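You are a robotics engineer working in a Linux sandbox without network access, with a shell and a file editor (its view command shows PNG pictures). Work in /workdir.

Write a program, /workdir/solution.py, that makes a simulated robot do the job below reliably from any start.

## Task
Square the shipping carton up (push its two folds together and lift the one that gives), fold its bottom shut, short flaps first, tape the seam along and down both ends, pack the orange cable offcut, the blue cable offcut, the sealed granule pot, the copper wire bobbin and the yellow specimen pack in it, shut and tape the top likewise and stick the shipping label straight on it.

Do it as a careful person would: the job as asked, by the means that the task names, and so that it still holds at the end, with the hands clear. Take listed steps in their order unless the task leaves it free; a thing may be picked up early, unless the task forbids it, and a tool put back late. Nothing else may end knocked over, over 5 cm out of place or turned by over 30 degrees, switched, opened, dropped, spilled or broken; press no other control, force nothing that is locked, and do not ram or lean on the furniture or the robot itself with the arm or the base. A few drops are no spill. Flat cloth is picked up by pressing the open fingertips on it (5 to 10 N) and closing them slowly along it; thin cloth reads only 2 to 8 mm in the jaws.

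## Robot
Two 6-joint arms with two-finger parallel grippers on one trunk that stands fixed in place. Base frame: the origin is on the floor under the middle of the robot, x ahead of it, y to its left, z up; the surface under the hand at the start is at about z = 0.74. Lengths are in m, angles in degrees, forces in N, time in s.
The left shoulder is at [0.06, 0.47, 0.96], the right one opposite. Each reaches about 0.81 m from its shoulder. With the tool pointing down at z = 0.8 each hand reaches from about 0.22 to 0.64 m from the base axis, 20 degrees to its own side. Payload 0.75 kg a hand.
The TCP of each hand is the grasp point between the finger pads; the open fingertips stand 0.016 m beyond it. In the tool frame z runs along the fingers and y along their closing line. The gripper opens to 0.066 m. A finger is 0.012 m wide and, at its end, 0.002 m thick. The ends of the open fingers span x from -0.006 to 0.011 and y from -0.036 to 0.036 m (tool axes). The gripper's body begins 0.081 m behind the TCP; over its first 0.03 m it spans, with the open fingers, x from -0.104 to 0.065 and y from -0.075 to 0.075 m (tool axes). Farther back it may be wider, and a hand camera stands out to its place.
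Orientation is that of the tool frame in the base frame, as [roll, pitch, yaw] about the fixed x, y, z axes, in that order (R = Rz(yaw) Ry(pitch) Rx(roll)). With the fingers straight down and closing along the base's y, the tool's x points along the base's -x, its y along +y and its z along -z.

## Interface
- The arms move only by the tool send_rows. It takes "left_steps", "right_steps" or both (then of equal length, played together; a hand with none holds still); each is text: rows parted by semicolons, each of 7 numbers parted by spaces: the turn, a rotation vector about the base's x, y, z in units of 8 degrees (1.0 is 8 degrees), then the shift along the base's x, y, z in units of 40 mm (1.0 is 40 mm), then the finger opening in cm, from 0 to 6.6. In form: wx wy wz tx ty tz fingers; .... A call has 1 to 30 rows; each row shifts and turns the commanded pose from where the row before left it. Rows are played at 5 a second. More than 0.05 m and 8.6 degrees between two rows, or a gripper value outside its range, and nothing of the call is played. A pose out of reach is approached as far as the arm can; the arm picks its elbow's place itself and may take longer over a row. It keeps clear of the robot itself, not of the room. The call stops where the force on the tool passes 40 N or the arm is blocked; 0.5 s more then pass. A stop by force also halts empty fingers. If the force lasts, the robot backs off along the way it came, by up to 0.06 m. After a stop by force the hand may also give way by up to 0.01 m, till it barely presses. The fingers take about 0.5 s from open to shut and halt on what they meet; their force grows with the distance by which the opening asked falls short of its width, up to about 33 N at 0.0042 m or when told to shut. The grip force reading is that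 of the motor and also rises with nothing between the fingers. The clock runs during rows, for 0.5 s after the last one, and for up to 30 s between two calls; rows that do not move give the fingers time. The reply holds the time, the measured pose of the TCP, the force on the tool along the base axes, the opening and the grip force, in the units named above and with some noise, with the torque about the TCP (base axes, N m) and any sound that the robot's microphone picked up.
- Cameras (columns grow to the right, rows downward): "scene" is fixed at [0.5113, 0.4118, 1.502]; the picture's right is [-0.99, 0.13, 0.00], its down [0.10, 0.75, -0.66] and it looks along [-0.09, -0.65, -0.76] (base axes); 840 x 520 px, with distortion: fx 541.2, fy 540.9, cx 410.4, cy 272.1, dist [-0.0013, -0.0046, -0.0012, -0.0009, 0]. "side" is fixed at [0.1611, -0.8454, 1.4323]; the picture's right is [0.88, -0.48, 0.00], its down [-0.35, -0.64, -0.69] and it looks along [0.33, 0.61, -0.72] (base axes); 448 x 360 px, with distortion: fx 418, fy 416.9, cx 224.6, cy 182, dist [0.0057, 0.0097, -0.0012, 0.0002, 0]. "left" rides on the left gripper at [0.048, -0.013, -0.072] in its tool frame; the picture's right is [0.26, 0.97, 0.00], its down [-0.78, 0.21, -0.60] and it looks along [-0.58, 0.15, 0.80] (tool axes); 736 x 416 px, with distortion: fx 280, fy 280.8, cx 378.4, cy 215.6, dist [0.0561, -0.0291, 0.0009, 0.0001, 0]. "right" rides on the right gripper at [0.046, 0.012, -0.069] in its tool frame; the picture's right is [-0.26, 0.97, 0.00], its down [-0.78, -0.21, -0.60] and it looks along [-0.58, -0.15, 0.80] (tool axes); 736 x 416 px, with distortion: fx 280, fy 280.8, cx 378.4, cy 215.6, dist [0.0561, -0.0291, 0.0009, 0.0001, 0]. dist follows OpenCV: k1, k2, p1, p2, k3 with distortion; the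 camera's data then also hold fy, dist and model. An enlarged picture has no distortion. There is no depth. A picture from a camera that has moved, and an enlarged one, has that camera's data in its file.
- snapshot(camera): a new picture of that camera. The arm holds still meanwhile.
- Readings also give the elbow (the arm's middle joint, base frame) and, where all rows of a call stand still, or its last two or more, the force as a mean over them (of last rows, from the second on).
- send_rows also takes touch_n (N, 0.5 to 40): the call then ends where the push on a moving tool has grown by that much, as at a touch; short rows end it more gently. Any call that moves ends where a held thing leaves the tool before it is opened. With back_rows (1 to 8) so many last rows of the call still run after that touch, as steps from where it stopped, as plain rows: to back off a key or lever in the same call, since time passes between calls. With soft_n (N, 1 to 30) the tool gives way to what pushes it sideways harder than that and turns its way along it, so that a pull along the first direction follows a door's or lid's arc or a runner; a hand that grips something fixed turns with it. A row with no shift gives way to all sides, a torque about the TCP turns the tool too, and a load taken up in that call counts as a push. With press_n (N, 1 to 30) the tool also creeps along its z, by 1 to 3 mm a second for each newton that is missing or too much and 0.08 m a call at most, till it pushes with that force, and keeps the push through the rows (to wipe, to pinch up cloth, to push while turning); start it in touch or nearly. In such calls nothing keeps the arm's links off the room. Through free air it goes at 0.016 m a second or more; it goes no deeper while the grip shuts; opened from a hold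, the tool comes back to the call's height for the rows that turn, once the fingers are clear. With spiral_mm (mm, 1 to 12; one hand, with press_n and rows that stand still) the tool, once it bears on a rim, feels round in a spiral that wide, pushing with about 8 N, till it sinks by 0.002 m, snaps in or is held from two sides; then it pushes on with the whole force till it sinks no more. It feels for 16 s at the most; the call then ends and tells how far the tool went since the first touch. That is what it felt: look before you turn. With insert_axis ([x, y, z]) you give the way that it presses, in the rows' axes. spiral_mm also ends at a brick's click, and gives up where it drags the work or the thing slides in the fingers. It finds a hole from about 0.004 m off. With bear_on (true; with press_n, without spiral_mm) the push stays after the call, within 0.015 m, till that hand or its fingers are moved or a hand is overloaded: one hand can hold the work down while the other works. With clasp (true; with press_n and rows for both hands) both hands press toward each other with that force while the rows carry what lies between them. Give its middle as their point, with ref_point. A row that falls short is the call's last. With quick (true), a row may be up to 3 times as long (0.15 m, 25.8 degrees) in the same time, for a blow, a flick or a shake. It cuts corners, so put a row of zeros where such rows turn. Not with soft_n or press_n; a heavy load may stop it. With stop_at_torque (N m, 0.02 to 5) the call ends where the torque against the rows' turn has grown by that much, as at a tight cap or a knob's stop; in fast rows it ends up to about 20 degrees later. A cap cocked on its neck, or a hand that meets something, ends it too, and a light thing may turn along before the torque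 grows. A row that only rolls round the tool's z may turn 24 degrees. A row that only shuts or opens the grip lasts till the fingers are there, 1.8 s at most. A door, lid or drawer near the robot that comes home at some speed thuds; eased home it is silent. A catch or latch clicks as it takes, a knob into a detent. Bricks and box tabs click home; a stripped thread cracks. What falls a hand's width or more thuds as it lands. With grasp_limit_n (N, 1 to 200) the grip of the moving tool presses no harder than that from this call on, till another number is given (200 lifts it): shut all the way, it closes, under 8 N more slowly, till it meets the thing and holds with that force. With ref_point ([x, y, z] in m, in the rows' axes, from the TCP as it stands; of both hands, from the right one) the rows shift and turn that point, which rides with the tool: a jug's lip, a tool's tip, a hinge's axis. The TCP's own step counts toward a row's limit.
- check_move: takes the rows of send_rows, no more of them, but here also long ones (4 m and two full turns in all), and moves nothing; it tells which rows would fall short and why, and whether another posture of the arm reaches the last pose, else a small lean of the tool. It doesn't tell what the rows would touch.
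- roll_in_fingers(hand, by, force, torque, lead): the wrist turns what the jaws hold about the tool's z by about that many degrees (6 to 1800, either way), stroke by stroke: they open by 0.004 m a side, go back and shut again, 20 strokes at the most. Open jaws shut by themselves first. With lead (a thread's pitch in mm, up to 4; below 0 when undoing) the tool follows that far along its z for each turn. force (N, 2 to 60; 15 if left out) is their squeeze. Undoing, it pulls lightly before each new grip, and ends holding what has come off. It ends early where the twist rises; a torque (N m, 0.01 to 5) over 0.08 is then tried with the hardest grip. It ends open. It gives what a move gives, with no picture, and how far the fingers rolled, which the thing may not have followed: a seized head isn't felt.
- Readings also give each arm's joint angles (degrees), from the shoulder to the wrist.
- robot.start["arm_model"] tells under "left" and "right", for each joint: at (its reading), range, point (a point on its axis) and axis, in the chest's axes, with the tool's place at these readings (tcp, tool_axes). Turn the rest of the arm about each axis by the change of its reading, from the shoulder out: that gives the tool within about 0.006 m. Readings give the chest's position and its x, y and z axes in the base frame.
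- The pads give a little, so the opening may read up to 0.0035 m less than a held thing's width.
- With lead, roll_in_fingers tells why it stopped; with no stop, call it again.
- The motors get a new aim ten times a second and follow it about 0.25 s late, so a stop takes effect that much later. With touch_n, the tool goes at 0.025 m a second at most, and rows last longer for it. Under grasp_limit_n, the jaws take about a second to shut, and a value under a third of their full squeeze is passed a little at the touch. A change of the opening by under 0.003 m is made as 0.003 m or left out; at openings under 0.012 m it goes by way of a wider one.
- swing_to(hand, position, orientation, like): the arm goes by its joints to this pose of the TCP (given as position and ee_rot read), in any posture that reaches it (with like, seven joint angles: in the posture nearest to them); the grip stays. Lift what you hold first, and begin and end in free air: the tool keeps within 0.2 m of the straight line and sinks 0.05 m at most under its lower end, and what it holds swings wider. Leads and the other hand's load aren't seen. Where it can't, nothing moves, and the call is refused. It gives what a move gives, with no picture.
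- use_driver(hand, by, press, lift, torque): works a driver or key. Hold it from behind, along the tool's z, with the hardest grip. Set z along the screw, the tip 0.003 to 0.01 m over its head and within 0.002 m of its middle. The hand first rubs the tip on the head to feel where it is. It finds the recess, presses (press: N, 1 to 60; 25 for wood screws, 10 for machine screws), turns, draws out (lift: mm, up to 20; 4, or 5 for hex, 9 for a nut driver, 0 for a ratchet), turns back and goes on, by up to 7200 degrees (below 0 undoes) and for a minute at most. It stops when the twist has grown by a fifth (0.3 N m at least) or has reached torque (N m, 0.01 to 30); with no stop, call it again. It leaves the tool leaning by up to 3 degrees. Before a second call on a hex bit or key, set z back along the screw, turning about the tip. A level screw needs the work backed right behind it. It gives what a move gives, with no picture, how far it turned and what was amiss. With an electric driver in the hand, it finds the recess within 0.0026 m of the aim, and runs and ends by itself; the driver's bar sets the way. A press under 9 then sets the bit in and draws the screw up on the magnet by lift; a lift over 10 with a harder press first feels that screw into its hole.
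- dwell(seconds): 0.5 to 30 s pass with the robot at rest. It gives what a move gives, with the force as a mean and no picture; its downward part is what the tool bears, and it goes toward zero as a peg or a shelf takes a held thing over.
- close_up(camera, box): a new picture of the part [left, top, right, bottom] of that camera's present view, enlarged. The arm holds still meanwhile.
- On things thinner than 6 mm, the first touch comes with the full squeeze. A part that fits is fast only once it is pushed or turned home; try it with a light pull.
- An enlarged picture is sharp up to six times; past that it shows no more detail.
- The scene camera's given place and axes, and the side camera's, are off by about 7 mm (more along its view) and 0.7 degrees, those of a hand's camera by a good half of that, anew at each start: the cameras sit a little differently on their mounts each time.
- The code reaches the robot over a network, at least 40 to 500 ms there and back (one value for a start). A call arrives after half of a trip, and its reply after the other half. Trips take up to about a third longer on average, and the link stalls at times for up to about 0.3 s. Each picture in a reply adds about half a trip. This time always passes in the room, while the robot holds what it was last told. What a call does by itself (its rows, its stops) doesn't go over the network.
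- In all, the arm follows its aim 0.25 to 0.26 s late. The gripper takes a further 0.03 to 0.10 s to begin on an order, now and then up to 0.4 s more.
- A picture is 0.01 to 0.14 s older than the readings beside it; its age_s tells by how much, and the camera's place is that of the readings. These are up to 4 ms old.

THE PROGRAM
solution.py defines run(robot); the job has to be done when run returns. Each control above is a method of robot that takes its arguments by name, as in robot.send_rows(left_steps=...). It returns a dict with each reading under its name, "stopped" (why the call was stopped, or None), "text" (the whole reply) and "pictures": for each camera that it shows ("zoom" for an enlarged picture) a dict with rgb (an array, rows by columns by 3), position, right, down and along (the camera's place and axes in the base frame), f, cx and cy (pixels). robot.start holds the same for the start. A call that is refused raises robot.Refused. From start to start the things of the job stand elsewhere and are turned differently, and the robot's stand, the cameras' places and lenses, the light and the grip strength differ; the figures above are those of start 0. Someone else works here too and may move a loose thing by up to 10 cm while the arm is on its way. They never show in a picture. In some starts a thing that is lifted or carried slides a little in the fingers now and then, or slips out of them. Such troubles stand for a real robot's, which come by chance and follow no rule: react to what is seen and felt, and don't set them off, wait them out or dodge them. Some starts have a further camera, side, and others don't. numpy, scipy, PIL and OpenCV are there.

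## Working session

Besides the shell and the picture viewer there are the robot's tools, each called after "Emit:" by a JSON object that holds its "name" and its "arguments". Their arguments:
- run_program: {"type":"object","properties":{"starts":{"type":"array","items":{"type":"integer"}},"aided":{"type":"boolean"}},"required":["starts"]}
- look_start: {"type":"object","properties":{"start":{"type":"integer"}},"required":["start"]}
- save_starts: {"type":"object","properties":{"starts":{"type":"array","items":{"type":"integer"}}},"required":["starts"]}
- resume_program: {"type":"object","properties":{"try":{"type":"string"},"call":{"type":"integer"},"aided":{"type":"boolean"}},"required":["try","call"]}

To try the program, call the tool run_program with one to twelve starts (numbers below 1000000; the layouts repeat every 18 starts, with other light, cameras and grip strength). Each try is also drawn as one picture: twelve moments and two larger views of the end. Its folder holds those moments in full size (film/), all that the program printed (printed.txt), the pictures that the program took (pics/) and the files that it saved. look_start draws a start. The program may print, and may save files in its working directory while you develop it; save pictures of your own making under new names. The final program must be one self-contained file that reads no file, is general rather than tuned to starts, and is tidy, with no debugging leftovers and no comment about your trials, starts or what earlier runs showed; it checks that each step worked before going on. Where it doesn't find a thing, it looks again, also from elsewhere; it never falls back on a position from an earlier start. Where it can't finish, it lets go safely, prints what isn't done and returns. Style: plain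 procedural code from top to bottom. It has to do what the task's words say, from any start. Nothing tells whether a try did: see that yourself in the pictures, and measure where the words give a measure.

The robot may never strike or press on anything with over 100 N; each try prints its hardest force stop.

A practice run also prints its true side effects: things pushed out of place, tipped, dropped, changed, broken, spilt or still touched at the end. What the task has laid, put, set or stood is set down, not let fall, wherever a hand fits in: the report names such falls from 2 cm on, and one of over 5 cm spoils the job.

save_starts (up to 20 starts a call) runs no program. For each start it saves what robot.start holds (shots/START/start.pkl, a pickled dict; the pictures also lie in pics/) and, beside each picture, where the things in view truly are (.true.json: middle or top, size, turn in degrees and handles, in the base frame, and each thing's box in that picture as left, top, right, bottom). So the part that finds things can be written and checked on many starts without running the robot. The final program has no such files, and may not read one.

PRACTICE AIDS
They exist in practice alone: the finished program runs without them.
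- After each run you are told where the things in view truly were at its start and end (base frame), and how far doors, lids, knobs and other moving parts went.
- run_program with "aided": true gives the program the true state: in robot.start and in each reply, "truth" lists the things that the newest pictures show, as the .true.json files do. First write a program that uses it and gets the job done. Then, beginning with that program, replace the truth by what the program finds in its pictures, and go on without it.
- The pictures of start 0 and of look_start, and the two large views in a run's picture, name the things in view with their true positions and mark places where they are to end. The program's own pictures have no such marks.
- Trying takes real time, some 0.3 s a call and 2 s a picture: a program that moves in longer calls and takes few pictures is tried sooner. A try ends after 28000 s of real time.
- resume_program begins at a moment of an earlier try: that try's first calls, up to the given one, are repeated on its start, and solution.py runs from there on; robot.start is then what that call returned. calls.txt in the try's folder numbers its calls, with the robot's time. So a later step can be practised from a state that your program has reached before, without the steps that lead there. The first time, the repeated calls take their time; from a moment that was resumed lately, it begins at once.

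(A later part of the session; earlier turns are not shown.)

```bash
cd /workdir && cat src/h_square.py src/g_carton.py
```

```text
# ---------------------------------------------------------------- squaring the carton up

FOLD, SHORT_WALL = 0.2055, 0.17  # from the flat carton's middle to its folds; from a fold to the next crease
GYRATION = 0.125  # of the flat carton, on the table
LYING_CLASP, FLIP_HEIGHT = TABLE + 0.13, TABLE + 0.23


def knife(p, az, tilt, gap, finger=1):
    """The waypoint with one finger above the other and the lower one's tip at p, or with finger -1 the upper one's."""
    R = max((tool(az, tilt, roll) for roll in (90, -90)), key=lambda R: -R[0, 0])
    return tip_at(p + R[:, 1] * np.sign(R[2, 1]) * finger * (gap / 2 + 0.001), R, gap)


def at_folds(flat, clear, z):
    """Waypoints that put the shut left hand at the left fold, and the slightly open right hand at the right one."""
    middle, reach = at_height(flat, z), heading(flat[2]) * (FOLD + clear)
    return {"left": knife(middle - reach, flat[2], 33, 0), "right": knife(middle + reach, flat[2] + 180, 35, 0.013)}


def tube_of(flat, skew=0):
    """The carton that a flat one opens into."""
    return np.r_[flat[:2] - heading(flat[2])[:2] * (0.085 + HALF_WIDTH * sin(skew)), flat[2], skew, 0, 0, 0, 0]


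def squaring_place():
    """The place for the flat carton that leaves most room for opening it, when it leans over its left fold, and for turning it over."""
    cloud = obstacles("flat", *ITEMS)

    def worth(flat):
        point = at_height(tube_of(flat), LYING_CLASP)
        poses = [*at_folds(flat, 0.015, TABLE + 0.02).items(), *clasp_on(point, flat[2], 90, 90, 0.025).items(),
                 *clasp_on(at_height(point, FLIP_HEIGHT), flat[2], 90, 180).items()]
        along, across, up = ((cloud - at_height(flat, TABLE)) @ rot(Z, flat[2])).T
        beside = np.max([np.abs(across) - 0.137, along - FOLD, 0.7 * (-FOLD - np.minimum(up, 0.13) - along)], 0).min()
        least = min(beside, flat[0] - S["edge"] - 0.035, margin(poses, cloud), 0.025)
        return least - 0.03 * np.linalg.norm((flat - [0.35, -0.3, -90]) * [1, 1, 0.004])

    return max(map(A, product(np.arange(0.32, 0.42, 0.01), np.arange(-0.38, -0.14, 0.01), range(-99, -77, 3))), key=worth)


def drag_plan(flat, goal):
    """Where on the flat carton to press, in which orientation, and to which pose to draw it next.

    Drawn at a point beside the line of its middle it turns; a turn may so need a longer way than the goal asks for."""
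    cloud = obstacles("flat", "platform")
    for share, turn, extra, ahead in product((1, 0.7, 0.4), (1, 0.5, 0), (0, 0.03, -0.03, 0.06, -0.06, 0.1), (0.03, 0, 0.07, -0.03)):
        step = (goal - flat) * [share, share, turn] + Y * extra
        way = np.linalg.norm(step[:2]) + 1e-6
        spot = A([ahead, -GYRATION ** 2 * np.radians(step[2]) / way, 0.011]) @ rot(Z, azimuth(step) - flat[2] - step[2] / 2).T
        if (np.abs(spot[:2]) < (0.15, 0.09)).all() and apart(frame(*flat + step)(filled(FLAT, 0.02)), cloud) > 0.01:
            R = press_on("right", "flat", OPEN, [frame(*at)(spot) for at in (flat, flat + step)])
            if R is not None:
                return spot, R, flat + step
    raise Failed("there is no room to draw the flat carton")


def drag_flat(goal):
    """Slide the flat carton to its place under the fingertips."""
    for tries in range(8):
        see_flat()
        flat = S["at"]["flat"]
        if np.linalg.norm((flat - goal) * [1, 1, 0.0025]) < 0.008 + 0.003 * tries:
            return
        spot, R, target = drag_plan(flat, goal)
        way = [tip_at(frame(*at)(spot) - Z * 7 * give("right", frame(*at)(spot)), rot(Z, at[2] - (flat[2] + target[2]) / 2) @ R, OPEN) for at in (flat, target)]
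        travel(right=(at_height(way[0][0], TABLE + 0.055), *way[0][1:]))
        move("right", *way, step=0.008, turn=2)
        move("right", shifted("right", at_height(S["aim"]["right"][0] - pose("right")[0], 0)), step=0.004)
        move("right", shifted("right", Z * 0.06), step=0.02)
        note("flat", target)
    raise Failed("the flat carton could not be drawn to where both hands reach it")


def open_flat():
    """Push the folds together and lift the right one, over and past the upright, since the creases spring back."""
    flat = S["at"]["flat"]
    e = heading(flat[2])
    travel(**at_folds(flat, 0.015, TABLE + 0.025))
    settle(**at_folds(flat, 0.015, TABLE + 0.025))
    together([at_folds(flat, 0.015, TABLE - 0.002)], step=0.006)
    go(left=[shifted("left", e * 0.014 - Z * 0.001)], right=[shifted("right", -e * 0.019)], step=0.004)
    start, hinge = pose("right")[0], at_height(flat, TABLE + 0.007) + e * (FOLD - SHORT_WALL - 0.004)

    def swing(w):
        return e * cos(w) + Z * sin(w)

    def on_top(first, last, depth):
        """The upper fingertip presses on the top wall, so that the carton cannot slide away; the lower finger lies behind the fold."""
        return [knife(hinge + SHORT_WALL * swing(w) - 0.024 * e - depth * Z, flat[2] + 180, np.interp(w, (84, 130), (35, 12)), 0.032, -1)
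                for w in np.linspace(first, last, int(abs(last - first) / 2) + 1)]

    move("right", *[(start + SHORT_WALL * (swing(w) - swing(2)) - 0.006 * swing(w),) for w in range(4, 67, 2)])
    p, R = S["aim"]["right"]
    move("right", *[(p + R[:, 1] * np.sign(R[2, 1]) * (gap - 0.013) / 2, R, gap) for gap in (0.019, 0.025, 0.032)], hold=2)
    depth = 0.004 + 15 * give("right", hinge)
    move("right", *on_top(74, 74, depth), step=0.004, hold=2)
    move("left", shifted("left", -e * 0.06 + Z * 0.03), shifted("left", -e * 0.14 + Z * 0.1), step=0.025)
    move("right", *on_top(74, 133, depth))
    wait(25)
    move("right", *on_top(133, 90, 0.006))
    move("right", shifted("right", Z * 0.04 + e * 0.03), step=0.006)
    note_carton(tube_of(flat), "lying")
    if sees_carton(loose=2):
        return True
    del S["clouds"]["carton"]
    note("flat", flat)
    return False


# ---------------------------------------------------------------- turning it over and moving it

def work_place():
    return A([np.clip(S["edge"] + 0.115, 0.35, 0.385), -0.17, -47])


def standing_place(y, keys):
    """A place near y for the carton to stand squarely before the robot, with room for the hands at the clasps that keys gives for it."""
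    cloud = obstacles("carton", *ITEMS)

    def worth(place):
        body = filled(carton_parts(np.r_[place, np.zeros(5)], "upright")[0], 0.03)
        hands = margin([pair for key in keys(place) for pair in clasp_on(*key, 0.015).items()], cloud)
        return min(hands, apart(body, cloud), place[0] - S["edge"] - 0.06, 0.025) - 0.05 * np.linalg.norm(place[:2] - [work_place()[0], y])

    return max((A([x, y + dy, -90]) for x in np.arange(0.3, 0.4, 0.015) for dy in np.arange(-0.08, 0.11, 0.02)), key=worth)


def stand_bottom_up():
    """Clasp the lying carton and turn its bottom flaps up."""
    rise = LYING_CLASP - MIDDLE["lying"]

    def standing(place):
        return [(at_height(place, z) + X * rise, -90, 90, 180) for z in (FLIP_HEIGHT, MIDDLE["bottom up"] + OFF_MIDDLE - 0.002)]

    for _ in range(3):
        (centre, az, e, n), lying = carton_axes(), S["box"]
        place, point = standing_place(-0.17, standing), at_height(centre, LYING_CLASP) - e * rise * sin(lying[3]) - n * OFF_MIDDLE
        carry([(point, az, 90, 90), *((at_height(point, FLIP_HEIGHT), az, 90, spin) for spin in (90, 180)), *standing(place)], FIRM)
        note_carton(np.r_[place, lying[3], 0, 0, 0, 0], "bottom up")
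        if sees_carton(loose=3):
            return
        note_carton(lying, "lying")
        see_carton(loose=2)
    raise Failed("the carton could not be stood on its top flaps")


def flap_grips(box, splay, gap, lift=0):
    """Waypoints that put both hands' fingers astride the upper short flaps, with these bent outward by splay."""
    grips = {}
    for hand, side in (("left", -1), ("right", 1)):
        out = side * heading(box[2] + box[3])
        hinge = at_height(box, carton_top() - 0.006 + lift) + side * heading(box[2]) * (HALF_LENGTH - 0.002)
        R = max((tool(azimuth(-out), SPLAY, roll) for roll in (90, -90)), key=lambda R: -R[0, 0])
        grips[hand] = tip_at(hinge + 0.06 * (Z * cos(splay[hand]) + out * sin(splay[hand])), R, gap)
    return grips


def carry_to(place):
    """Lift the standing carton by its short flaps and set it down at another place, with its walls square."""
    for _ in range(4):
        box, goal, splayed = S["box"][:4], np.r_[place, 0], {h: SPLAY for h in HANDS}
        now = {"left": -S["box"][5], "right": -S["box"][4]}
        travel(**flap_grips(box, now, OPEN, 0.05))
        settle(**flap_grips(box, now, OPEN, 0.05))
        together([flap_grips(box, now, OPEN), flap_grips(box, splayed, 0.04), flap_grips(box, splayed, 0)], step=0.008, hold=4)
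        way = [flap_grips(box + (goal - box) * k, splayed, 0, 0.02) for k in np.linspace(0, 1, 9)]
        together([*way, flap_grips(goal, splayed, 0, -0.001)], step=0.008, turn=3, hold=1)
        together([flap_grips(goal, splayed, 0.06)] * 3 + [flap_grips(goal, splayed, 0.06, 0.06)], step=0.015)
        note_carton(np.r_[goal, -SPLAY / 2, -SPLAY / 2, S["box"][6:]])
        see_carton(loose=10)
        if np.linalg.norm((S["box"][:4] - goal) * [1, 1, 0.003, 0.004]) < 0.022:
            return
    raise Failed("the carton could not be put in place")


def slide_to(place, within=0.022):
    """Clasp the standing carton by its end walls and slide it to another place."""
    for _ in range(4):
        if np.linalg.norm((S["box"][:3] - place) * [1, 1, 0.003]) < within:
            return
        carry([(at_height(at, MIDDLE[S["stance"]]), at[2], STEEP_TILT, 0) for at in (S["box"], place)], LIGHT)
        note_carton(np.r_[place, S["box"][3:]])
        see_carton(loose=3)


def stand_upright():
    """Slide the carton round until it stands squarely before the robot, clasp it and turn its taped bottom down."""
    def turning(place):
        high, start, end = [at_height(place, z) for z in (FLIP_HEIGHT - 0.01, MIDDLE["bottom up"] - OFF_MIDDLE, MIDDLE["upright"] + OFF_MIDDLE - 0.002)]
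        return [(start, place[2], LOW_TILT, 180), (high, place[2], 90, 180), (high, place[2], 90, 0), (end, place[2], LOW_TILT, 0)]

    for _ in range(3):
        place = standing_place(-0.22, turning)
        clear_table(place[1] + 0.31)
        slide_to(place)
        before = S["box"]
        carry(turning(before), FIRM)
        note_carton(np.r_[before[:3], np.zeros(5)], "upright")
        if sees_carton(loose=5) and is_taped_below():
            return
        note_carton(before, "bottom up")
        if not (sees_carton(loose=3) and is_taped()):
            break
    raise Failed("the carton could not be stood on its taped bottom")


# ---------------------------------------------------------------- the carton

HALF_LENGTH, HALF_WIDTH, HALF_HEIGHT, FLAP = 0.1235, 0.0885, 0.0505, 0.085
MIDDLE = {"lying": TABLE + HALF_WIDTH, "bottom up": TABLE + 0.136, "upright": TABLE + 0.0555}
# S["box"] holds x, y, the azimuth of its length, how far its walls are out of square, and how far its upper flaps are folded in:
# the short ones ahead and behind, the long ones on the left and on the right


def carton_parts(box, stance):
    """The corners of the carton's body and of its flaps."""
    x, y, az, skew = box[:4]
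    along, across = X * HALF_LENGTH, heading(90 + skew) * HALF_WIDTH
    parts = [A([a * along + b * across + c * Z * HALF_HEIGHT for a, b, c in product((1, -1), repeat=3)])]
    for up, angles in ((Z, box[4:]), (-Z, [0] * 4 * (stance != "upright"))):
        for (out, side), angle in zip(((along, across), (-along, across), (across, along), (-across, along)), angles):
            tip = FLAP * (up * cos(angle) - unit(out) * sin(angle))
            parts.append(A([out + up * (HALF_HEIGHT + 0.002 * sin(angle)) + k * tip + j * (side - 0.003 * unit(side)) for k in (0, 1) for j in (1, -1)]))
    return [frame(x, y, az, MIDDLE[stance])(part @ rot(X, 90 * (stance == "lying")).T) for part in parts]


def note_carton(box, stance=None):
    S["box"], S["stance"] = A(box, float), stance or S["stance"]
    body, *flaps = carton_parts(S["box"], S["stance"])
    faces = [body[[0, 1, 2, 3]], body[[4, 5, 6, 7]], body[[0, 1, 4, 5]], body[[2, 3, 6, 7]], *flaps]
    S["clouds"]["carton"] = np.concatenate([np.linspace(np.linspace(a, b, 16), np.linspace(c, d, 16), 16).reshape(-1, 3) for a, b, c, d in faces])
    S["clouds"].pop("flat", None)


def carton_axes():
    """The carton's middle on the floor, its azimuth, and the directions along it and across it."""
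    x, y, az = S["box"][:3]
    return A([x, y, 0]), az, heading(az), heading(az + 90)


def best_fit(views, shape, guess, spread):
    """Fit a shape near a guess and, unless its outline agrees well, from other places up to 0.1 m off. None if none agrees."""
    best = (0.55, None)
    for dx, dy in sorted(product((0, 0.07, -0.07), repeat=2), key=np.linalg.norm):
        x, _, agree = fit(views, shape, guess + np.r_[dx, dy, np.zeros(len(guess) - 2)], spread, (36, 24, 16, 10, 6, 4, 3))
        best = max(best, (agree[:, 0].sum() / max(60, agree[:, 1].sum()), x), key=lambda tried: tried[0])
        if best[0] > 0.75:
            break
    return best[1]


def sees_carton(hands=HANDS, loose=15):
    """Look at the carton and note its pose and how its flaps stand; they may be as many degrees from their noted angles as loose says."""
    def shape(x):
        """Its seeming size is fitted too, since the cameras' distance is not known exactly."""
        middle = at_height(x, MIDDLE[S["stance"]])
        return [("card", [middle + (part - middle) * x[8] for part in carton_parts(x[:8], S["stance"])])]

    spread = [0.03, 0.03, 10, 0.3 if S["stance"] == "upright" else 6, *[loose] * 4, 0.015]
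    for turn, slope in ((0, 50), (25, 60), (-25, 40)):
        travel(**{h: vantage(h, S["clouds"]["carton"], {"left": -75, "right": 80}[h] + turn, slope) for h in hands})
        box = best_fit([look(h) for h in hands], shape, np.r_[S["box"], 0.98], spread)
        if box is not None:
            note_carton(box[:8])
            return True
    return False


def see_carton(hands=HANDS, loose=15):
    if not sees_carton(hands, loose):
        raise Failed("the carton was not found")


def see_flat():
    for turn, slope in ((0, 62), (25, 50), (-25, 70)):
        views = [look_from("right", *vantage("right", S["clouds"]["flat"], 20 + turn, slope))]
        flat = best_fit(views, flat_shape, S["at"]["flat"], (0.03, 0.03, 10))
        if flat is not None:
            return note("flat", flat)
    raise Failed("the flat carton was not found")


# ---------------------------------------------------------------- holding it between both hands

STEEP_TILT, LOW_TILT, SPLAY = 40, 80, 30
OFF_MIDDLE = 0.023  # how far from the middle of its walls' height the carton is clasped to be turned over
SQUEEZE, CLASP_GAP = 0.006, 0.042  # how far into its wall each hand is sent at first, and how far its fingers are apart
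LIGHT, FIRM = 0.01, 0.018  # how far the two hands together are to stay behind their aims, to slide the carton and to lift it
CLASP_FORCE = 15  # but they push no harder than this


def clasp_on(point, az, tilt, spin, clear=-SQUEEZE):
    """Waypoints that put the open fingertips of both hands at the carton's end walls, on either side of a point."""
    poses = {}
    for hand, inward, R in (("left", heading(az), tool(az, tilt, -spin)), ("right", -heading(az), tool(az + 180, max(tilt, LOW_TILT), spin))):
        poses[hand] = tip_at(point - inward * (HALF_LENGTH + clear), R, CLASP_GAP)
    return poses


def together(poses, **options):
    """Play a list of waypoints for both hands."""
    return go(**{h: [both[h] for both in poses] for h in HANDS}, **options)


def carry(keys, firmness):
    """Clasp the carton at the first of some poses, each given as for clasp_on, carry it through the others and let go."""
    if travel(**clasp_on(*keys[0], 0.022)):
        raise Failed("the hands could not get to the carton's ends")
    settle(**clasp_on(*keys[0], 0.022))
    squeeze = SQUEEZE
    together([clasp_on(*keys[0])], step=0.005, hold=1)
    legs = [np.linspace(a, b, int(np.abs((b - a) / [0.012, 0.012, 0.012, 3, 4, 6]).max()) + 2)[1:] for a, b in zip(*[[np.r_[key] for key in keys[k:]] for k in (0, 1)])]
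    path = np.concatenate([[np.r_[keys[0]]] * 2, *legs])
    for way in np.split(path, [1, 2, 3, *range(5, len(path) - 1, 6)]):
        lag = sum(sign * (S["aim"][h][0] - pose(h)[0]) @ heading(way[0][3]) for h, sign in zip(HANDS, (1, -1)))
        push = S["reply"]["right_contact_force"] @ heading(way[0][3])
        squeeze = np.clip(squeeze + min((firmness - lag) / 2.5, (CLASP_FORCE - push) / 5000), 0.002, firmness)
        for h in HANDS:
            straighten(h)
        if together([clasp_on(k[:3], *k[3:], -squeeze) for k in way]):
            drop = min(fingertips(h)[2] for h in HANDS) - keys[-1][0][2]
            go(**{h: [shifted(h, -Z * drop)] for h in HANDS}, step=0.008)
            break
    apart_by = unit(at_height(fingertips("left") - fingertips("right"), 0)) * (squeeze + 0.025)
    go(left=[shifted("left", apart_by)], right=[shifted("right", -apart_by)], step=0.006)
    for h in HANDS:
        rebase(h)
```

```bash
cd /workdir && for s in 58 64 66 67 65 70 73; do echo "== $s"; grep "open_flat" runs/099_start$s/trace.txt | grep -v "travel\|settle" | cut -c1-190; done
```

```text
== 58
78 t161 open_flat:1268<square_up:1801 l(329 18 742) e(1 -2 3) F(-1 2 4) g0.0 r(328 -415 746) e(0 -1 4) F(-12 -2 27) g11.6
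79 t162 open_flat:1269<square_up:1801 l(329 11 741) e(0 0 0) F(1 -6 1) g0.0 r(329 -411 747) e(0 0 0) F(2 4 2) g12.8 STOP stopped in row 5 (right hand): the force on the tool passed its limit
81 t170 open_flat:1280<square_up:1801 r(328 -312 887) e(-1 -5 -3) F(0 -1 -5) g13.3
82 t172 open_flat:1282<square_up:1801 r(328 -304 893) e(-1 -5 -3) F(1 -2 -4) g32.1
83 t175 open_flat:1284<square_up:1801 r(327 -273 885) e(-1 -5 -2) F(-6 -3 1) g32.1
84 t177 open_flat:1285<square_up:1801 l(330 151 842) e(1 -1 1) F(6 -5 -5) g0.0
85 t184 open_flat:1286<square_up:1801 r(327 -115 846) e(-1 -7 -8) F(-4 -7 1) g32.1
87 t215 open_flat:1288<square_up:1801 r(326 -227 898) e(-2 -5 -4) F(8 5 -2) g32.1
88 t218 open_flat:1289<square_up:1801 r(328 -257 938) e(0 -6 -4) F(0 0 -5) g32.1
108 t258 open_flat:1268<square_up:1801 l(328 23 741) e(0 -2 2) F(-4 8 6) g0.0 r(328 -408 747) e(-1 1 4) F(-13 -6 23) g12.2
109 t260 open_flat:1269<square_up:1801 l(331 16 741) e(3 5 3) F(-10 24 17) g0.0 r(331 -398 746) e(2 -8 4) F(0 -18 10) g11.4
111 t268 open_flat:1280<square_up:1801 r(335 -297 896) e(4 -2 6) F(-3 -8 8) g13.3
112 t270 open_flat:1282<square_up:1801 r(332 -289 897) e(2 -2 1) F(0 -4 1) g32.0
113 t272 open_flat:1284<square_up:1801 r(334 -263 902) e(5 -1 15) F(-12 -19 29) g32.6
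114 t275 open_flat:1285<square_up:1801 l(329 147 841) e(2 -4 3) F(7 -5 -5) g0.0
115 t281 open_flat:1286<square_up:1801 r(332 -104 862) e(4 -1 8) F(-8 -15 16) g31.1
117 t312 open_flat:1288<square_up:1801 r(328 -215 904) e(-1 1 2) F(4 5 4) g32.5
118 t315 open_flat:1289<square_up:1801 r(329 -248 939) e(0 -2 -3) F(0 1 -6) g32.0
== 64
65 t132 open_flat:1268<square_up:1801 l(349 -14 741) e(1 0 3) F(-5 7 6) g0.0 r(373 -445 746) e(1 3 4) F(-10 2 14) g12.5
66 t133 open_flat:1269<square_up:1801 l(351 -27 741) e(3 2 4) F(-6 14 10) g0.0 r(375 -431 746) e(4 -2 4) F(4 -7 4) g13.0
68 t142 open_flat:1280<square_up:1801 r(376 -335 902) e(7 -7 12) F(-6 -13 17) g12.5
69 t143 open_flat:1282<square_up:1801 r(376 -327 907) e(7 -7 11) F(-3 -10 14) g31.8
70 t145 open_flat:1284<square_up:1801 r(370 -303 901) e(6 -1 14) F(-4 -14 34) g34.3
71 t148 open_flat:1285<square_up:1801 l(340 110 838) e(-1 -1 1) F(6 -6 -4) g0.0
72 t154 open_flat:1286<square_up:1801 r(356 -145 848) e(1 -2 -6) F(-6 -6 0) g32.0
74 t185 open_flat:1288<square_up:1801 r(362 -257 898) e(1 -1 -4) F(8 4 -3) g32.0
75 t188 open_flat:1289<square_up:1801 r(365 -287 938) e(2 -1 -4) F(0 0 -7) g32.0
101 t239 open_flat:1268<square_up:1801 l(348 -10 741) e(0 -2 3) F(-5 8 8) g0.0 r(384 -439 747) e(2 1 5) F(-10 1 14) g12.0
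102 t241 open_flat:1269<square_up:1801 l(351 -16 741) e(2 5 4) F(-14 28 19) g0.0 r(384 -431 747) e(4 -9 4) F(6 -16 3) g12.0
104 t248 open_flat:1280<square_up:1801 r(383 -335 899) e(7 -7 8) F(-3 -11 10) g12.7
105 t250 open_flat:1282<square_up:1801 r(383 -327 904) e(7 -6 8) F(-2 -10 8) g31.5
106 t252 open_flat:1284<square_up:1801 r(384 -323 907) e(0 0 0) F(0 -1 0) g31.8 STOP stopped in row 5 (right hand): the force on the tool passed its limit 
107 t254 open_flat:1285<square_up:1801 l(346 117 850) e(7 -1 12) F(6 -5 -4) g0.0
108 t261 open_flat:1286<square_up:1801 r(357 -138 848) e(-1 -2 -6) F(-5 -7 1) g31.5
110 t291 open_flat:1288<square_up:1801 r(365 -248 898) e(-2 1 -4) F(8 3 -3) g31.5
111 t294 open_flat:1289<square_up:1801 r(368 -279 937) e(-1 0 -5) F(0 2 -6) g31.5
137 t343 open_flat:1268<square_up:1801 l(348 -13 741) e(-1 -3 3) F(-5 8 8) g0.0 r(376 -443 746) e(4 1 4) F(-7 0 13) g12.3
138 t345 open_flat:1269<square_up:1801 l(351 -20 741) e(2 4 4) F(-12 24 16) g0.0 r(378 -437 745) e(6 -12 3) F(3 -18 8) g12.3
140 t353 open_flat:1280<square_up:1801 r(379 -338 895) e(7 -5 6) F(-4 -9 9) g13.5
141 t354 open_flat:1282<square_up:1801 r(377 -329 897) e(6 -3 2) F(-2 -4 -1) g32.0
142 t357 open_flat:1284<square_up:1801 r(377 -305 903) e(0 0 0) F(0 -2 6) g32.3 STOP stopped in row 9 (right hand): the force on the tool passed its limit 
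143 t359 open_flat:1285<square_up:1801 l(348 116 851) e(6 1 13) F(5 -5 -4) g0.0
144 t366 open_flat:1286<square_up:1801 r(355 -140 848) e(-1 -2 -6) F(-6 -7 2) g32.0
146 t396 open_flat:1288<square_up:1801 r(361 -251 897) e(0 0 -5) F(9 4 -3) g32.0
147 t399 open_flat:1289<square_up:1801 r(364 -281 938) e(0 0 -4) F(-1 1 -6) g32.0
== 66
85 t172 open_flat:1268<square_up:1801 l(324 12 741) e(2 -2 3) F(-6 7 6) g0.0 r(338 -420 746) e(2 0 4) F(-14 -3 21) g11.9
86 t173 open_flat:1269<square_up:1801 l(328 2 741) e(5 3 4) F(-9 24 15) g0.0 r(341 -411 746) e(5 -9 4) F(2 -20 12) g10.9
88 t182 open_flat:1280<square_up:1801 r(343 -312 896) e(5 -4 6) F(-4 -11 13) g13.4
89 t183 open_flat:1282<square_up:1801 r(340 -302 898) e(3 -2 3) F(-2 -4 1) g32.3
90 t186 open_flat:1284<square_up:1801 r(340 -276 902) e(0 0 0) F(-3 -5 5) g32.6 STOP stopped in row 9 (right hand): the force on the tool passed its limit 
91 t188 open_flat:1285<square_up:1801 l(327 138 849) e(10 -1 12) F(6 -5 -5) g0.0
92 t195 open_flat:1286<square_up:1801 r(333 -115 861) e(6 -1 7) F(-5 -12 16) g31.6
94 t226 open_flat:1288<square_up:1801 r(330 -225 904) e(0 3 2) F(5 5 4) g33.3
95 t229 open_flat:1289<square_up:1801 r(331 -259 936) e(0 -1 -5) F(0 2 -6) g32.3
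== 67
78 t143 open_flat:1268<square_up:1801 l(331 -149 742) e(1 2 4) F(-5 10 4) g0.0 r(332 -584 746) e(1 2 3) F(-5 3 5) g12.6
79 t145 open_flat:1269<square_up:1801 l(332 -163 742) e(2 2 4) F(-8 16 5) g0.0 r(333 -569 746) e(2 -3 4) F(4 -7 0) g12.6
81 t153 open_flat:1280<square_up:1801 r(336 -474 899) e(3 -8 9) F(2 -15 16) g12.6
82 t154 open_flat:1282<square_up:1801 r(336 -465 905) e(3 -7 9) F(1 -11 14) g32.2
83 t156 open_flat:1284<square_up:1801 r(336 -457 909) e(0 0 0) F(-2 0 0) g32.5 STOP stopped in row 6 (right hand): the force on the tool passed its limit 
84 t158 open_flat:1285<square_up:1801 l(338 -30 856) e(7 -5 19) F(6 -8 -3) g0.0
85 t165 open_flat:1286<square_up:1801 r(328 -280 856) e(-2 -1 -2) F(-7 -4 2) g32.5
87 t195 open_flat:1288<square_up:1801 r(330 -392 900) e(0 0 -2) F(-2 1 0) g32.5
88 t198 open_flat:1289<square_up:1801 r(330 -423 939) e(0 0 -3) F(1 1 -6) g32.5
115 t244 open_flat:1268<square_up:1801 l(332 -146 742) e(-2 -3 3) F(-2 2 3) g0.0 r(330 -578 747) e(0 -2 4) F(-4 4 8) g12.0
116 t246 open_flat:1269<square_up:1801 l(339 -154 742) e(6 2 4) F(-10 26 12) g0.0 r(329 -569 746) e(-1 -12 4) F(5 -18 -5) g10.9
118 t253 open_flat:1280<square_up:1801 r(331 -471 894) e(1 -6 5) F(7 -9 4) g12.6
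119 t255 open_flat:1282<square_up:1801 r(329 -462 898) e(-1 -4 3) F(7 -6 -3) g31.9
120 t257 open_flat:1284<square_up:1801 r(332 -434 902) e(1 -4 11) F(1 -8 17) g32.8
121 t260 open_flat:1285<square_up:1801 l(334 -21 845) e(0 -4 7) F(4 -9 -4) g0.0
122 t266 open_flat:1286<square_up:1801 r(331 -276 863) e(-1 -5 5) F(-8 -7 3) g31.9
124 t297 open_flat:1288<square_up:1801 r(330 -386 905) e(-1 -2 3) F(0 1 2) g31.9
125 t299 open_flat:1289<square_up:1801 r(332 -417 943) e(0 -3 1) F(1 1 -7) g31.9
== 65
87 t197 open_flat:1268<square_up:1801 l(347 -110 745) e(1 0 6) F(-6 8 4) g0.0 r(349 -542 746) e(-1 3 4) F(-4 0 10) g13.2
88 t199 open_flat:1269<square_up:1801 l(347 -120 740) e(1 5 2) F(-11 24 10) g0.0 r(348 -532 746) e(-2 -7 3) F(3 -15 2) g12.5
90 t207 open_flat:1280<square_up:1801 r(347 -431 896) e(0 -2 6) F(6 -9 10) g13.4
91 t209 open_flat:1282<square_up:1801 r(344 -420 898) e(-3 1 3) F(6 -4 0) g32.3
92 t212 open_flat:1284<square_up:1801 r(349 -399 901) e(0 -1 12) F(-7 -16 35) g33.7
93 t214 open_flat:1285<square_up:1801 l(348 11 846) e(3 -4 8) F(6 -9 -4) g0.0
94 t221 open_flat:1286<square_up:1801 r(346 -241 863) e(-1 -3 6) F(-8 -12 13) g31.8
96 t253 open_flat:1288<square_up:1801 r(347 -349 905) e(-1 3 3) F(0 2 6) g32.9
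97 t256 open_flat:1289<square_up:1801 r(346 -382 941) e(-2 0 0) F(0 1 -5) g32.5
== 70
76 t142 open_flat:1268<square_up:1801 l(341 -82 745) e(0 -4 6) F(1 0 3) g0.0 r(344 -512 747) e(-1 0 4) F(-11 0 19) g11.9
77 t144 open_flat:1269<square_up:1801 l(341 -90 740) e(0 3 2) F(-10 22 10) g0.0 r(345 -502 747) e(1 -9 5) F(4 -16 5) g12.2
79 t151 open_flat:1280<square_up:1801 r(345 -403 895) e(1 -4 4) F(5 -7 7) g13.0
80 t153 open_flat:1282<square_up:1801 r(344 -393 897) e(0 -2 1) F(0 -2 -6) g32.1
81 t155 open_flat:1284<square_up:1801 r(346 -367 901) e(2 -1 12) F(-5 -13 32) g34.0
82 t157 open_flat:1285<square_up:1801 l(340 42 843) e(1 -5 5) F(6 -7 -4) g0.0
83 t164 open_flat:1286<square_up:1801 r(344 -209 861) e(3 -3 5) F(-6 -10 14) g32.1
85 t195 open_flat:1288<square_up:1801 r(342 -320 904) e(-1 0 2) F(2 2 4) g32.7
86 t197 open_flat:1289<square_up:1801 r(343 -352 941) e(0 -2 -1) F(0 2 -6) g32.4
== 73
93 t171 open_flat:1268<square_up:1801 l(340 -67 740) e(0 -1 1) F(-6 6 4) g0.0 r(362 -500 747) e(1 0 4) F(-9 1 19) g11.5
94 t172 open_flat:1269<square_up:1801 l(344 -78 740) e(3 2 2) F(-10 23 13) g0.0 r(363 -492 746) e(3 -10 4) F(5 -14 2) g11.5
96 t180 open_flat:1280<square_up:1801 r(361 -395 895) e(3 -7 4) F(4 -9 10) g13.0
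97 t182 open_flat:1282<square_up:1801 r(360 -383 897) e(3 -3 1) F(5 -3 -1) g32.0
98 t184 open_flat:1284<square_up:1801 r(360 -356 902) e(5 -2 14) F(-4 -12 31) g33.5
99 t187 open_flat:1285<square_up:1801 l(337 56 837) e(3 -4 0) F(5 -7 -5) g0.0
100 t193 open_flat:1286<square_up:1801 r(352 -199 861) e(6 -5 6) F(-5 -9 14) g31.7
102 t224 open_flat:1288<square_up:1801 r(352 -309 905) e(1 -1 3) F(-1 0 4) g32.4
103 t227 open_flat:1289<square_up:1801 r(355 -342 939) e(2 -4 -3) F(0 0 -6) g32.0
```

```bash
cd /workdir && cat runs/099_start67/log.txt | cut -c1-200 | tail -50; awk '$1>=200' runs/099_start67/trace.txt | cut -c1-200
```

```text
  edge 0.182 leaflet [ 0.514 -0.344  3.   ]
MARK survey call 29 t= 64.1
  [40] take left blue cable True tilt 0 gap 23.0
    touched left 369 316 743 F 1 -1 7
  set left 372 310 -2 True
  [54] take left orange cab True tilt 0 gap 27.2
    touched left 370 231 743 F -2 2 4
  set left 372 230 -17 True
MARK cleared call 65 t= 122.6
goal [  0.33  -0.37 -90.  ]
  FLAT 263 -317 -84.8 true 261 -318 -84.0
  FLAT 331 -371 -89.9 true 329 -371 -90.0
MARK dragged call 74 t= 137.1
  STOP 83 open_flat ['square_up:1801'] stopped in row 6 (right hand): F passed its limit at 45 N (the readings are from after the
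  NOT SEEN 97 lying
MARK cleared call 102 t= 224.5
goal [  0.33  -0.37 -90.  ]
  FLAT 328 -331 -91.7 true 326 -327 -92.0
  FLAT 332 -362 -90.4 true 330 -363 -91.0
MARK dragged call 111 t= 237.7
  BOX 128 lying 340 -251 -91 4 0 0 0 0 209/259
   T  C(334 -256 742) yaw-90 W=94
MARK opened call 129 t= 305.1
  BOX 147 bottom up 336 -190 -93 2 0 -1 -3 0 218/268
   T  C(246 -187 876) yaw-93 W=93
MARK stood call 148 t= 341.4
  BOX 157 bottom up 351 -166 -47 0 -16 -14 -1 -3 237/289
   T  C(282 -225 876) yaw-48 W=91 lb=-14 rb=-14
MARK atwork call 158 t= 365.8
  BOX 174 bottom up 351 -164 -46 0 88 88 -1 -1 210/251
   T  C(285 -223 876) yaw-46 W=90 lb=88 rb=90
  BOX 190 bottom up 354 -162 -48 -1 89 89 54 52 241/312
   T  C(285 -219 876) yaw-47 W=89 bb=52 fb=52 lb=88 rb=90
MARK longs call 191 t= 448.9
  GUN 206 47 0 0 0 -4 33/58 grip 31.1
    ~ 246 snap
  BOX 256 bottom up 346 -153 -48 -1 88 88 84 84 234/281
   T  C(276 -209 876) yaw-48 W=90 bb=90 fb=90 lb=93 rb=93
  NO TAPE 260 right
  GUN 274 48 0 -1 0 -4 34/71 grip 30.9
    ~ 291 snap
  NOT SEEN 330 bottom up
FAILED pics 330 the carton was not found
200 t473 take_gun:1506<tape_up:1620 r(368 -658 838) e(-2 2 -10) F(6 -2 -9) g21.8
201 t475 take_gun:1507<tape_up:1620 r(369 -662 918) e(-1 -1 -10) F(1 0 -11) g21.8
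202 t477 grip:238<take_gun:1508<tape_up:1620 r(370 -662 919) e(0 -1 -9) F(3 0 -10) g21.8
204 t486 travel:755<see_gun:1529<tape_up:1621 r(414 -198 1187) e(4 -1 -11) F(2 -1 1) g21.8
205 t488 travel:755<look_from:788<see_gun:1537 l(206 -4 1226) e(-3 -3 1) F(2 -12 10) g66.1
207 t492 travel:755<tape_seam:1574<tape_up:1622 r(587 -391 952) e(1 -7 10) F(11 -6 4) g21.8
208 t493 settle:258<tape_seam:1575<tape_up:1622 r(588 -386 949) e(2 -3 7) F(-12 -3 12) g21.8
209 t494 settle:258<tape_seam:1575<tape_up:1622 r(587 -387 948) e(1 -4 5) F(-12 -5 16) g21.8
210 t495 settle:258<tape_seam:1575<tape_up:1622 r(588 -386 948) e(2 -3 6) F(12 -12 25) g21.8
211 t497 travel:755<hold_down:1562<tape_seam:1576 l(356 -154 994) e(2 8 -10) F(-5 12 -2) g66.1
212 t502 hold_down:1563<tape_seam:1576<tape_up:1622 l(354 -170 938) e(0 -7 46) F(1 -6 22) g66.1
213 t504 roll:1556<tape_wall:1569<tape_seam:1577 r(582 -385 950) e(6 -13 6) F(18 -18 11) g21.8
214 t505 roll:1556<tape_wall:1569<tape_seam:1577 r(577 -385 950) e(9 -22 6) F(18 -22 12) g21.8
215 t506 roll:1556<tape_wall:1569<tape_seam:1577 r(573 -385 951) e(9 -25 7) F(18 -24 11) g21.8
216 t508 roll:1556<tape_wall:1569<tape_seam:1577 r(572 -385 951) e(11 -29 6) F(17 -24 12) g21.8
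217 t509 roll:1556<tape_wall:1569<tape_seam:1577 r(570 -385 951) e(12 -33 6) F(16 -26 12) g21.8
218 t512 roll:1556<tape_wall:1569<tape_seam:1577 r(571 -389 949) e(4 -9 4) F(-13 -8 16) g21.8
219 t513 roll:1556<tape_wall:1569<tape_seam:1577 r(567 -387 949) e(8 -17 5) F(18 -21 11) g21.8
220 t515 roll:1556<tape_wall:1569<tape_seam:1577 r(565 -387 950) e(9 -20 6) F(16 -22 11) g21.8
221 t516 roll:1556<tape_wall:1569<tape_seam:1577 r(564 -386 950) e(11 -23 6) F(16 -24 11) g21.8
222 t517 roll:1556<tape_wall:1569<tape_seam:1577 r(561 -386 950) e(11 -27 6) F(16 -24 11) g21.8
223 t520 roll:1556<tape_wall:1569<tape_seam:1577 r(588 -382 949) e(4 -18 5) F(-12 -14 18) g21.8
224 t522 roll:1556<tape_wall:1569<tape_seam:1577 r(586 -380 951) e(10 -25 7) F(19 -23 13) g21.8
225 t523 roll:1556<tape_wall:1569<tape_seam:1577 r(584 -380 951) e(11 -28 7) F(18 -23 10) g21.8
226 t524 roll:1556<tape_wall:1569<tape_seam:1577 r(581 -381 951) e(11 -32 7) F(18 -25 12) g21.8
227 t525 roll:1556<tape_wall:1569<tape_seam:1577 r(579 -381 951) e(13 -36 7) F(17 -25 12) g21.8
   rip x1
228 t531 roll:1556<tape_wall:1572<tape_seam:1577 r(571 -371 977) e(9 -30 -25) F(6 -18 -6) g22.4
229 t533 tape_seam:1578<tape_up:1622 l(306 -115 939) e(-1 -4 32) F(2 -8 7) g66.1
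   rip x2
231 t541 roll:1556<tape_seam:1579<tape_up:1622 r(460 -235 1107) e(-2 14 -26) F(10 3 2) g21.8
232 t542 settle:258<tape_seam:1580<tape_up:1622 r(465 -250 1130) e(2 -1 -4) F(3 1 -7) g21.8
233 t542 settle:258<tape_seam:1580<tape_up:1622 r(463 -249 1134) e(0 0 0) F(4 0 -8) g21.8
   rip x1
234 t545 roll:1556<tape_seam:1581<tape_up:1622 r(458 -253 1112) e(-2 -2 18) F(7 2 11) g21.8
   rip x2
235 t550 roll:1556<tape_seam:1582<tape_up:1622 r(416 -205 1113) e(-2 -2 18) F(8 2 10) g21.8
236 t552 tape_seam:1583<tape_up:1622 l(421 -4 1011) e(-4 -2 6) F(5 -9 0) g66.1
   rip x5
   rip x3
238 t562 roll:1556<tape_seam:1584<tape_up:1622 r(301 -77 1117) e(-1 -1 22) F(0 -7 2) g21.8
240 t570 roll:1556<tape_seam:1585<tape_up:1622 r(168 72 1038) e(-7 2 -4) F(3 -17 -6) g21.8
241 t573 travel:755<hold_down:1562<tape_seam:1586 l(351 -163 1004) e(-2 -1 -1) F(-10 15 -4) g0.0
242 t578 hold_down:1563<tape_seam:1586<tape_up:1622 l(355 -170 937) e(0 -7 45) F(7 -10 23) g0.0
243 t580 roll:1556<tape_seam:1587<tape_up:1622 r(168 69 1005) e(-7 -1 -6) F(-1 2 -1) g21.8
   rip x1
244 t582 roll:1556<tape_wall:1569<tape_seam:1588 r(172 70 1005) e(-13 3 -6) F(-7 20 -5) g21.8
   rip x1
245 t585 roll:1556<tape_wall:1572<tape_seam:1588 r(181 59 978) e(-13 3 -4) F(-7 20 -6) g23.2
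246 t591 roll:1556<tape_seam:1589<tape_up:1622 r(221 21 1175) e(-4 8 -2) F(-1 1 -9) g22.4
247 t593 tape_seam:1590<tape_up:1622 l(475 -52 993) e(3 3 2) F(-12 10 -3) g0.0
249 t603 travel:755<put_gun_back:1520<tape_up:1623 r(364 -657 861) e(-6 4 14) F(0 -2 2) g21.8
250 t608 put_gun_back:1521<tape_up:1623 r(373 -664 750) e(3 -3 0) F(-2 3 2) g21.8
251 t609 grip:238<let_go:920<put_gun_back:1522 r(374 -663 750) e(4 -3 0) F(-3 3 2) g44.8
252 t611 let_go:921<put_gun_back:1522<tape_up:1623 r(347 -659 810) e(1 -2 -3) F(6 -4 -5) g44.8
254 t620 travel:755<sees_carton:1120<see_carton:1129 l(328 24 1078) e(1 0 11) F(6 -10 2) g66.1 r(347 -356 1069) e(5 -5 1) F(-7 -2 -6) g65.8
257 t622 travel:755<look_from:788<shows_tape:1597 l(243 -19 971) e(-1 2 2) F(0 -2 3) g66.1
259 t624 travel:755<look_from:788<shows_tape:1597 r(462 -271 966) e(-4 -3 -6) F(-11 -3 -3) g65.8
261 t630 travel:755<look_from:788<take_gun:1499 r(315 -664 1003) e(2 2 4) F(-6 5 -4) g65.8
263 t637 travel:755<take_gun:1502<tape_up:1620 r(349 -660 794) e(0 3 3) F(0 -1 3) g44.8
264 t638 settle:258<take_gun:1503<tape_up:1620 r(349 -664 792) e(0 0 0) F(1 -1 4) g44.8
265 t639 touch:248<take_gun:1504<tape_up:1620 r(354 -665 786) e(2 0 0) F(-5 3 4) g44.8
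266 t642 touch:248<take_gun:1504<tape_up:1620 r(372 -667 746) e(2 0 -1) F(-5 2 4) g44.8
267 t645 grip:238<take_gun:1505<tape_up:1620 r(373 -668 746) e(2 -1 -1) F(-2 2 5) g22.1
268 t649 take_gun:1506<tape_up:1620 r(371 -665 838) e(-1 2 -10) F(7 -5 -10) g21.8
269 t651 take_gun:1507<tape_up:1620 r(372 -667 918) e(-1 0 -10) F(0 -1 -11) g21.8
270 t652 grip:238<take_gun:1508<tape_up:1620 r(371 -668 918) e(-1 0 -9) F(2 -1 -12) g21.8
272 t661 travel:755<see_gun:1529<tape_up:1621 r(408 -187 1188) e(6 2 -10) F(-7 -6 -13) g21.8
273 t663 travel:755<look_from:788<see_gun:1537 l(244 -37 1211) e(1 -4 1) F(-1 12 -10) g66.1
275 t668 travel:755<tape_seam:1574<tape_up:1622 r(573 -380 952) e(-4 -3 9) F(3 -3 9) g21.8
276 t669 settle:258<tape_seam:1575<tape_up:1622 r(579 -380 952) e(2 -3 9) F(-14 1 14) g21.8
277 t669 settle:258<tape_seam:1575<tape_up:1622 r(579 -380 952) e(2 -3 9) F(-12 -3 21) g21.8
278 t670 settle:258<tape_seam:1575<tape_up:1622 r(579 -380 952) e(2 -3 9) F(-2 -8 30) g21.8
279 t672 travel:755<hold_down:1562<tape_seam:1576 l(347 -151 996) e(1 2 -9) F(-4 13 -2) g66.1
280 t677 hold_down:1563<tape_seam:1576<tape_up:1622 l(345 -160 937) e(-1 -6 44) F(2 -6 22) g66.1
   rip x1
281 t679 roll:1556<tape_wall:1569<tape_seam:1577 r(564 -362 935) e(-2 3 -10) F(4 -5 0) g21.8
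   rip x1
282 t685 roll:1556<tape_wall:1572<tape_seam:1577 r(557 -360 965) e(0 -5 -37) F(5 -6 -10) g22.4
   rip x1
283 t687 tape_seam:1578<tape_up:1622 l(297 -104 938) e(-1 -2 31) F(2 -8 9) g66.1
   rip x1
285 t694 roll:1556<tape_seam:1579<tape_up:1622 r(458 -241 1108) e(4 0 -26) F(13 0 4) g21.8
286 t696 settle:258<tape_seam:1580<tape_up:1622 r(450 -234 1128) e(-3 6 -7) F(1 0 -10) g21.8
287 t697 settle:258<tape_seam:1580<tape_up:1622 r(454 -240 1134) e(0 0 -1) F(1 1 -8) g21.8
288 t699 roll:1556<tape_seam:1581<tape_up:1622 r(454 -248 1104) e(2 -5 8) F(10 2 3) g21.8
   rip x1
289 t704 roll:1556<tape_seam:1582<tape_up:1622 r(417 -206 1097) e(8 -10 2) F(16 -1 0) g23.5
290 t706 tape_seam:1583<tape_up:1622 l(417 5 1009) e(0 -1 2) F(7 -9 1) g66.1
292 t716 roll:1556<tape_seam:1584<tape_up:1622 r(289 -68 1101) e(-4 -1 6) F(-3 -9 -8) g21.8
294 t724 roll:1556<tape_seam:1585<tape_up:1622 r(160 81 1038) e(-5 1 -4) F(5 -18 -6) g21.8
295 t726 travel:755<hold_down:1562<tape_seam:1586 l(344 -153 1002) e(-1 0 -3) F(-8 13 -4) g0.0
296 t730 hold_down:1563<tape_seam:1586<tape_up:1622 l(340 -150 893) e(-5 3 1) F(1 -1 3) g0.0
297 t733 roll:1556<tape_seam:1587<tape_up:1622 r(161 80 1015) e(-5 0 3) F(-1 2 6) g22.1
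298 t734 roll:1556<tape_wall:1569<tape_seam:1588 r(173 77 1012) e(-4 1 1) F(-4 18 0) g22.4
299 t736 roll:1556<tape_wall:1569<tape_seam:1588 r(181 68 1011) e(-4 1 0) F(-3 17 -2) g22.1
300 t737 roll:1556<tape_wall:1569<tape_seam:1588 r(182 65 1012) e(-6 2 1) F(-4 19 -2) g21.8
301 t738 roll:1556<tape_wall:1569<tape_seam:1588 r(182 62 1013) e(-9 3 2) F(-5 19 -2) g21.8
302 t739 roll:1556<tape_wall:1569<tape_seam:1588 r(183 60 1013) e(-11 4 2) F(-7 19 -1) g21.8
303 t742 roll:1556<tape_wall:1569<tape_seam:1588 r(182 83 1012) e(-3 0 0) F(4 -20 -2) g21.8
304 t744 roll:1556<tape_wall:1569<tape_seam:1588 r(189 76 1008) e(-4 2 -3) F(-4 18 -3) g21.8
305 t745 roll:1556<tape_wall:1569<tape_seam:1588 r(192 72 1006) e(-4 2 -5) F(-3 19 -5) g21.8
306 t746 roll:1556<tape_wall:1569<tape_seam:1588 r(195 68 1005) e(-4 2 -6) F(-3 18 -5) g21.8
307 t747 roll:1556<tape_wall:1569<tape_seam:1588 r(198 64 1005) e(-5 1 -6) F(-3 18 -6) g21.8
308 t751 roll:1556<tape_wall:1569<tape_seam:1588 r(165 69 1008) e(-3 1 -3) F(4 -17 -4) g21.8
309 t752 roll:1556<tape_wall:1569<tape_seam:1588 r(174 62 1005) e(-2 3 -6) F(-4 18 -6) g21.8
310 t753 roll:1556<tape_wall:1569<tape_seam:1588 r(176 59 1006) e(-3 3 -5) F(-3 18 -6) g21.8
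311 t754 roll:1556<tape_wall:1569<tape_seam:1588 r(180 55 1006) e(-3 3 -5) F(-3 17 -6) g21.8
312 t756 roll:1556<tape_wall:1569<tape_seam:1588 r(182 52 1006) e(-4 4 -5) F(-4 18 -6) g21.8
313 t758 roll:1556<tape_wall:1572<tape_seam:1588 r(186 45 988) e(-3 0 5) F(-4 6 7) g21.8
314 t765 roll:1556<tape_seam:1589<tape_up:1622 r(213 32 1178) e(-4 9 -1) F(0 1 -10) g21.8
315 t767 tape_seam:1590<tape_up:1622 l(464 -48 995) e(0 -2 2) F(-10 10 -2) g0.0
317 t777 travel:755<put_gun_back:1520<tape_up:1623 r(366 -659 859) e(-5 2 12) F(-1 -1 0) g21.8
318 t782 put_gun_back:1521<tape_up:1623 r(372 -660 753) e(2 1 4) F(-5 4 4) g21.8
319 t784 grip:238<let_go:920<put_gun_back:1522 r(374 -660 754) e(4 1 5) F(-3 3 2) g44.8
320 t785 let_go:921<put_gun_back:1522<tape_up:1623 r(346 -655 814) e(0 2 1) F(6 -4 -6) g44.8
322 t794 travel:755<sees_carton:1120<see_carton:1129 l(317 33 1077) e(-1 -1 10) F(4 -8 3) g66.1 r(336 -344 1074) e(2 -2 5) F(-6 -2 -6) g65.8
325 t797 travel:755<sees_carton:1120<see_carton:1129 l(241 1 1066) e(-1 0 -1) F(4 -14 5) g66.1 r(407 -288 1093) e(2 2 -6) F(-9 -4 -7) g65.8
328 t801 travel:755<sees_carton:1120<see_carton:1129 l(402 31 981) e(2 -1 0) F(-10 11 -4) g66.1 r(210 -379 1089) e(-3 0 6) F(4 2 3) g65.8
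332 t808 travel:755<clear_hands:1835 l(270 301 1074) e(0 0 10) F(5 -5 3) g66.1
333 t811 travel:755<clear_hands:1835 r(271 -552 1067) e(1 -2 3) F(-4 3 -6) g65.8
```

```bash
cd /workdir && cat dev/e47.py; grep MARK runs/099_start64/log.txt runs/099_start67/log.txt runs/099_start58/log.txt runs/099_start66/log.txt| grep "dragged\|longs call"; grep -n "def give" -A8 src/*.py; cat runs/099_start64/log.txt | cut -c1-150
```

```text
def run(robot):
    init(robot)
    flat = S["at"]["flat"]
    e = heading(flat[2])
    travel(**at_folds(flat, 0.015, TABLE + 0.025))
    settle(**at_folds(flat, 0.015, TABLE + 0.025))
    together([at_folds(flat, 0.015, TABLE - 0.002)], step=0.006)
    go(left=[shifted("left", e * 0.017 - Z * 0.002)], right=[shifted("right", -e * 0.019)], step=0.004)
    start, hinge = pose("right")[0], at_height(flat, TABLE + 0.007) + e * (FOLD - SHORT_WALL - 0.004)
    def swing(w):
        return e * cos(w) + Z * sin(w)
    def on_top(first, last, depth):
        return [knife(hinge + SHORT_WALL * swing(w) - 0.024 * e - depth * Z, flat[2] + 180, np.interp(w, (84, 130), (35, 12)), 0.032, -1)
                for w in np.linspace(first, last, int(abs(last - first) / 2) + 1)]
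    def z(tag): zoomat('side',hinge+Z*0.17+e*0.03,0.07); show(tag); print('   wall',wall())
    move("right", *[(start + SHORT_WALL * (swing(w) - swing(2)) - 0.006 * swing(w),) for w in range(4, 75, 2)])
    z('lifted')
    p, R = S["aim"]["right"]
    move("right", *[(p + R[:, 1] * np.sign(R[2, 1]) * (gap - 0.013) / 2, R, gap) for gap in (0.019, 0.025, 0.032)], hold=2)
    z('opened')
    depth = 0.004 + 15 * give("right", hinge); print('depth',depth,'hinge',hinge)
    a=S['aim']['right'][0]; b=on_top(84,84,depth)[0][0]
    for k in (0.3,0.55,0.75,0.9,1):
        move('right',(a+(b-a)*k,),step=0.004); z('k%.2f'%k)
runs/099_start64/log.txt:MARK dragged call 61 t= 124.8
runs/099_start64/log.txt:MARK dragged call 98 t= 233.4
runs/099_start64/log.txt:MARK dragged call 134 t= 337.8
runs/099_start67/log.txt:MARK dragged call 74 t= 137.1
runs/099_start67/log.txt:MARK dragged call 111 t= 237.7
runs/099_start67/log.txt:MARK longs call 191 t= 448.9
runs/099_start58/log.txt:MARK dragged call 75 t= 155.1
runs/099_start58/log.txt:MARK dragged call 105 t= 252.6
runs/099_start58/log.txt:MARK longs call 184 t= 479.2
runs/099_start66/log.txt:MARK dragged call 82 t= 165.7
runs/099_start66/log.txt:MARK longs call 163 t= 400.9
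src/f_items.py:144:def give(hand, p):
src/f_items.py-145-    """How far a hand's command has to lie below a surface at p for each newton of push."""
src/f_items.py-146-    return 0.005 * np.linalg.norm((p - SHOULDER[hand])[:2]) ** 2
src/f_items.py-147-
src/f_items.py-148-
src/f_items.py-149-def draw_near(hand, name):
src/f_items.py-150-    """Draw an item that a hand cannot grip toward its shoulder, under the fingertips."""
src/f_items.py-151-    top = at_height(S["at"][name], TABLE + ITEMS[name][3] + 0.004)
src/f_items.py-152-    ways = [0.07 * heading(azimuth(SHOULDER[hand] - top) + turn) for turn in (0, 20, -20, 40, -40, 70, -70)]
  edge 0.178 leaflet None
MARK survey call 29 t= 68.7
  [41] take left orange cab True tilt 0 gap 27.2
  set left 308 316 -66 True
MARK cleared call 52 t= 109.7
goal [  0.36  -0.23 -87.  ]
  FLAT 307 -187 -69.8 true 308 -190 -70.0
  FLAT 360 -234 -86.8 true 363 -235 -87.0
MARK dragged call 61 t= 124.8
  NOT SEEN 84 lying
MARK cleared call 89 t= 217.8
goal [  0.36  -0.23 -87.  ]
  FLAT 351 -135 -86.3 true 355 -139 -86.0
  FLAT 365 -227 -85.7 true 368 -228 -86.0
MARK dragged call 98 t= 233.4
  STOP 106 open_flat ['square_up:1801'] stopped in row 5 (right hand): F passed its limit at 45 N (the readings are from after the
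  NOT SEEN 120 lying
MARK cleared call 125 t= 323.2
goal [  0.36  -0.23 -87.  ]
  FLAT 365 -183 -88.0 true 367 -182 -88.0
  FLAT 361 -229 -86.8 true 363 -231 -87.0
MARK dragged call 134 t= 337.8
  STOP 142 open_flat ['square_up:1801'] stopped in row 9 (right hand): F passed its limit at 46 N (the readings are from after the
  NOT SEEN 156 lying
FAILED opened 156 the carton would not open
```

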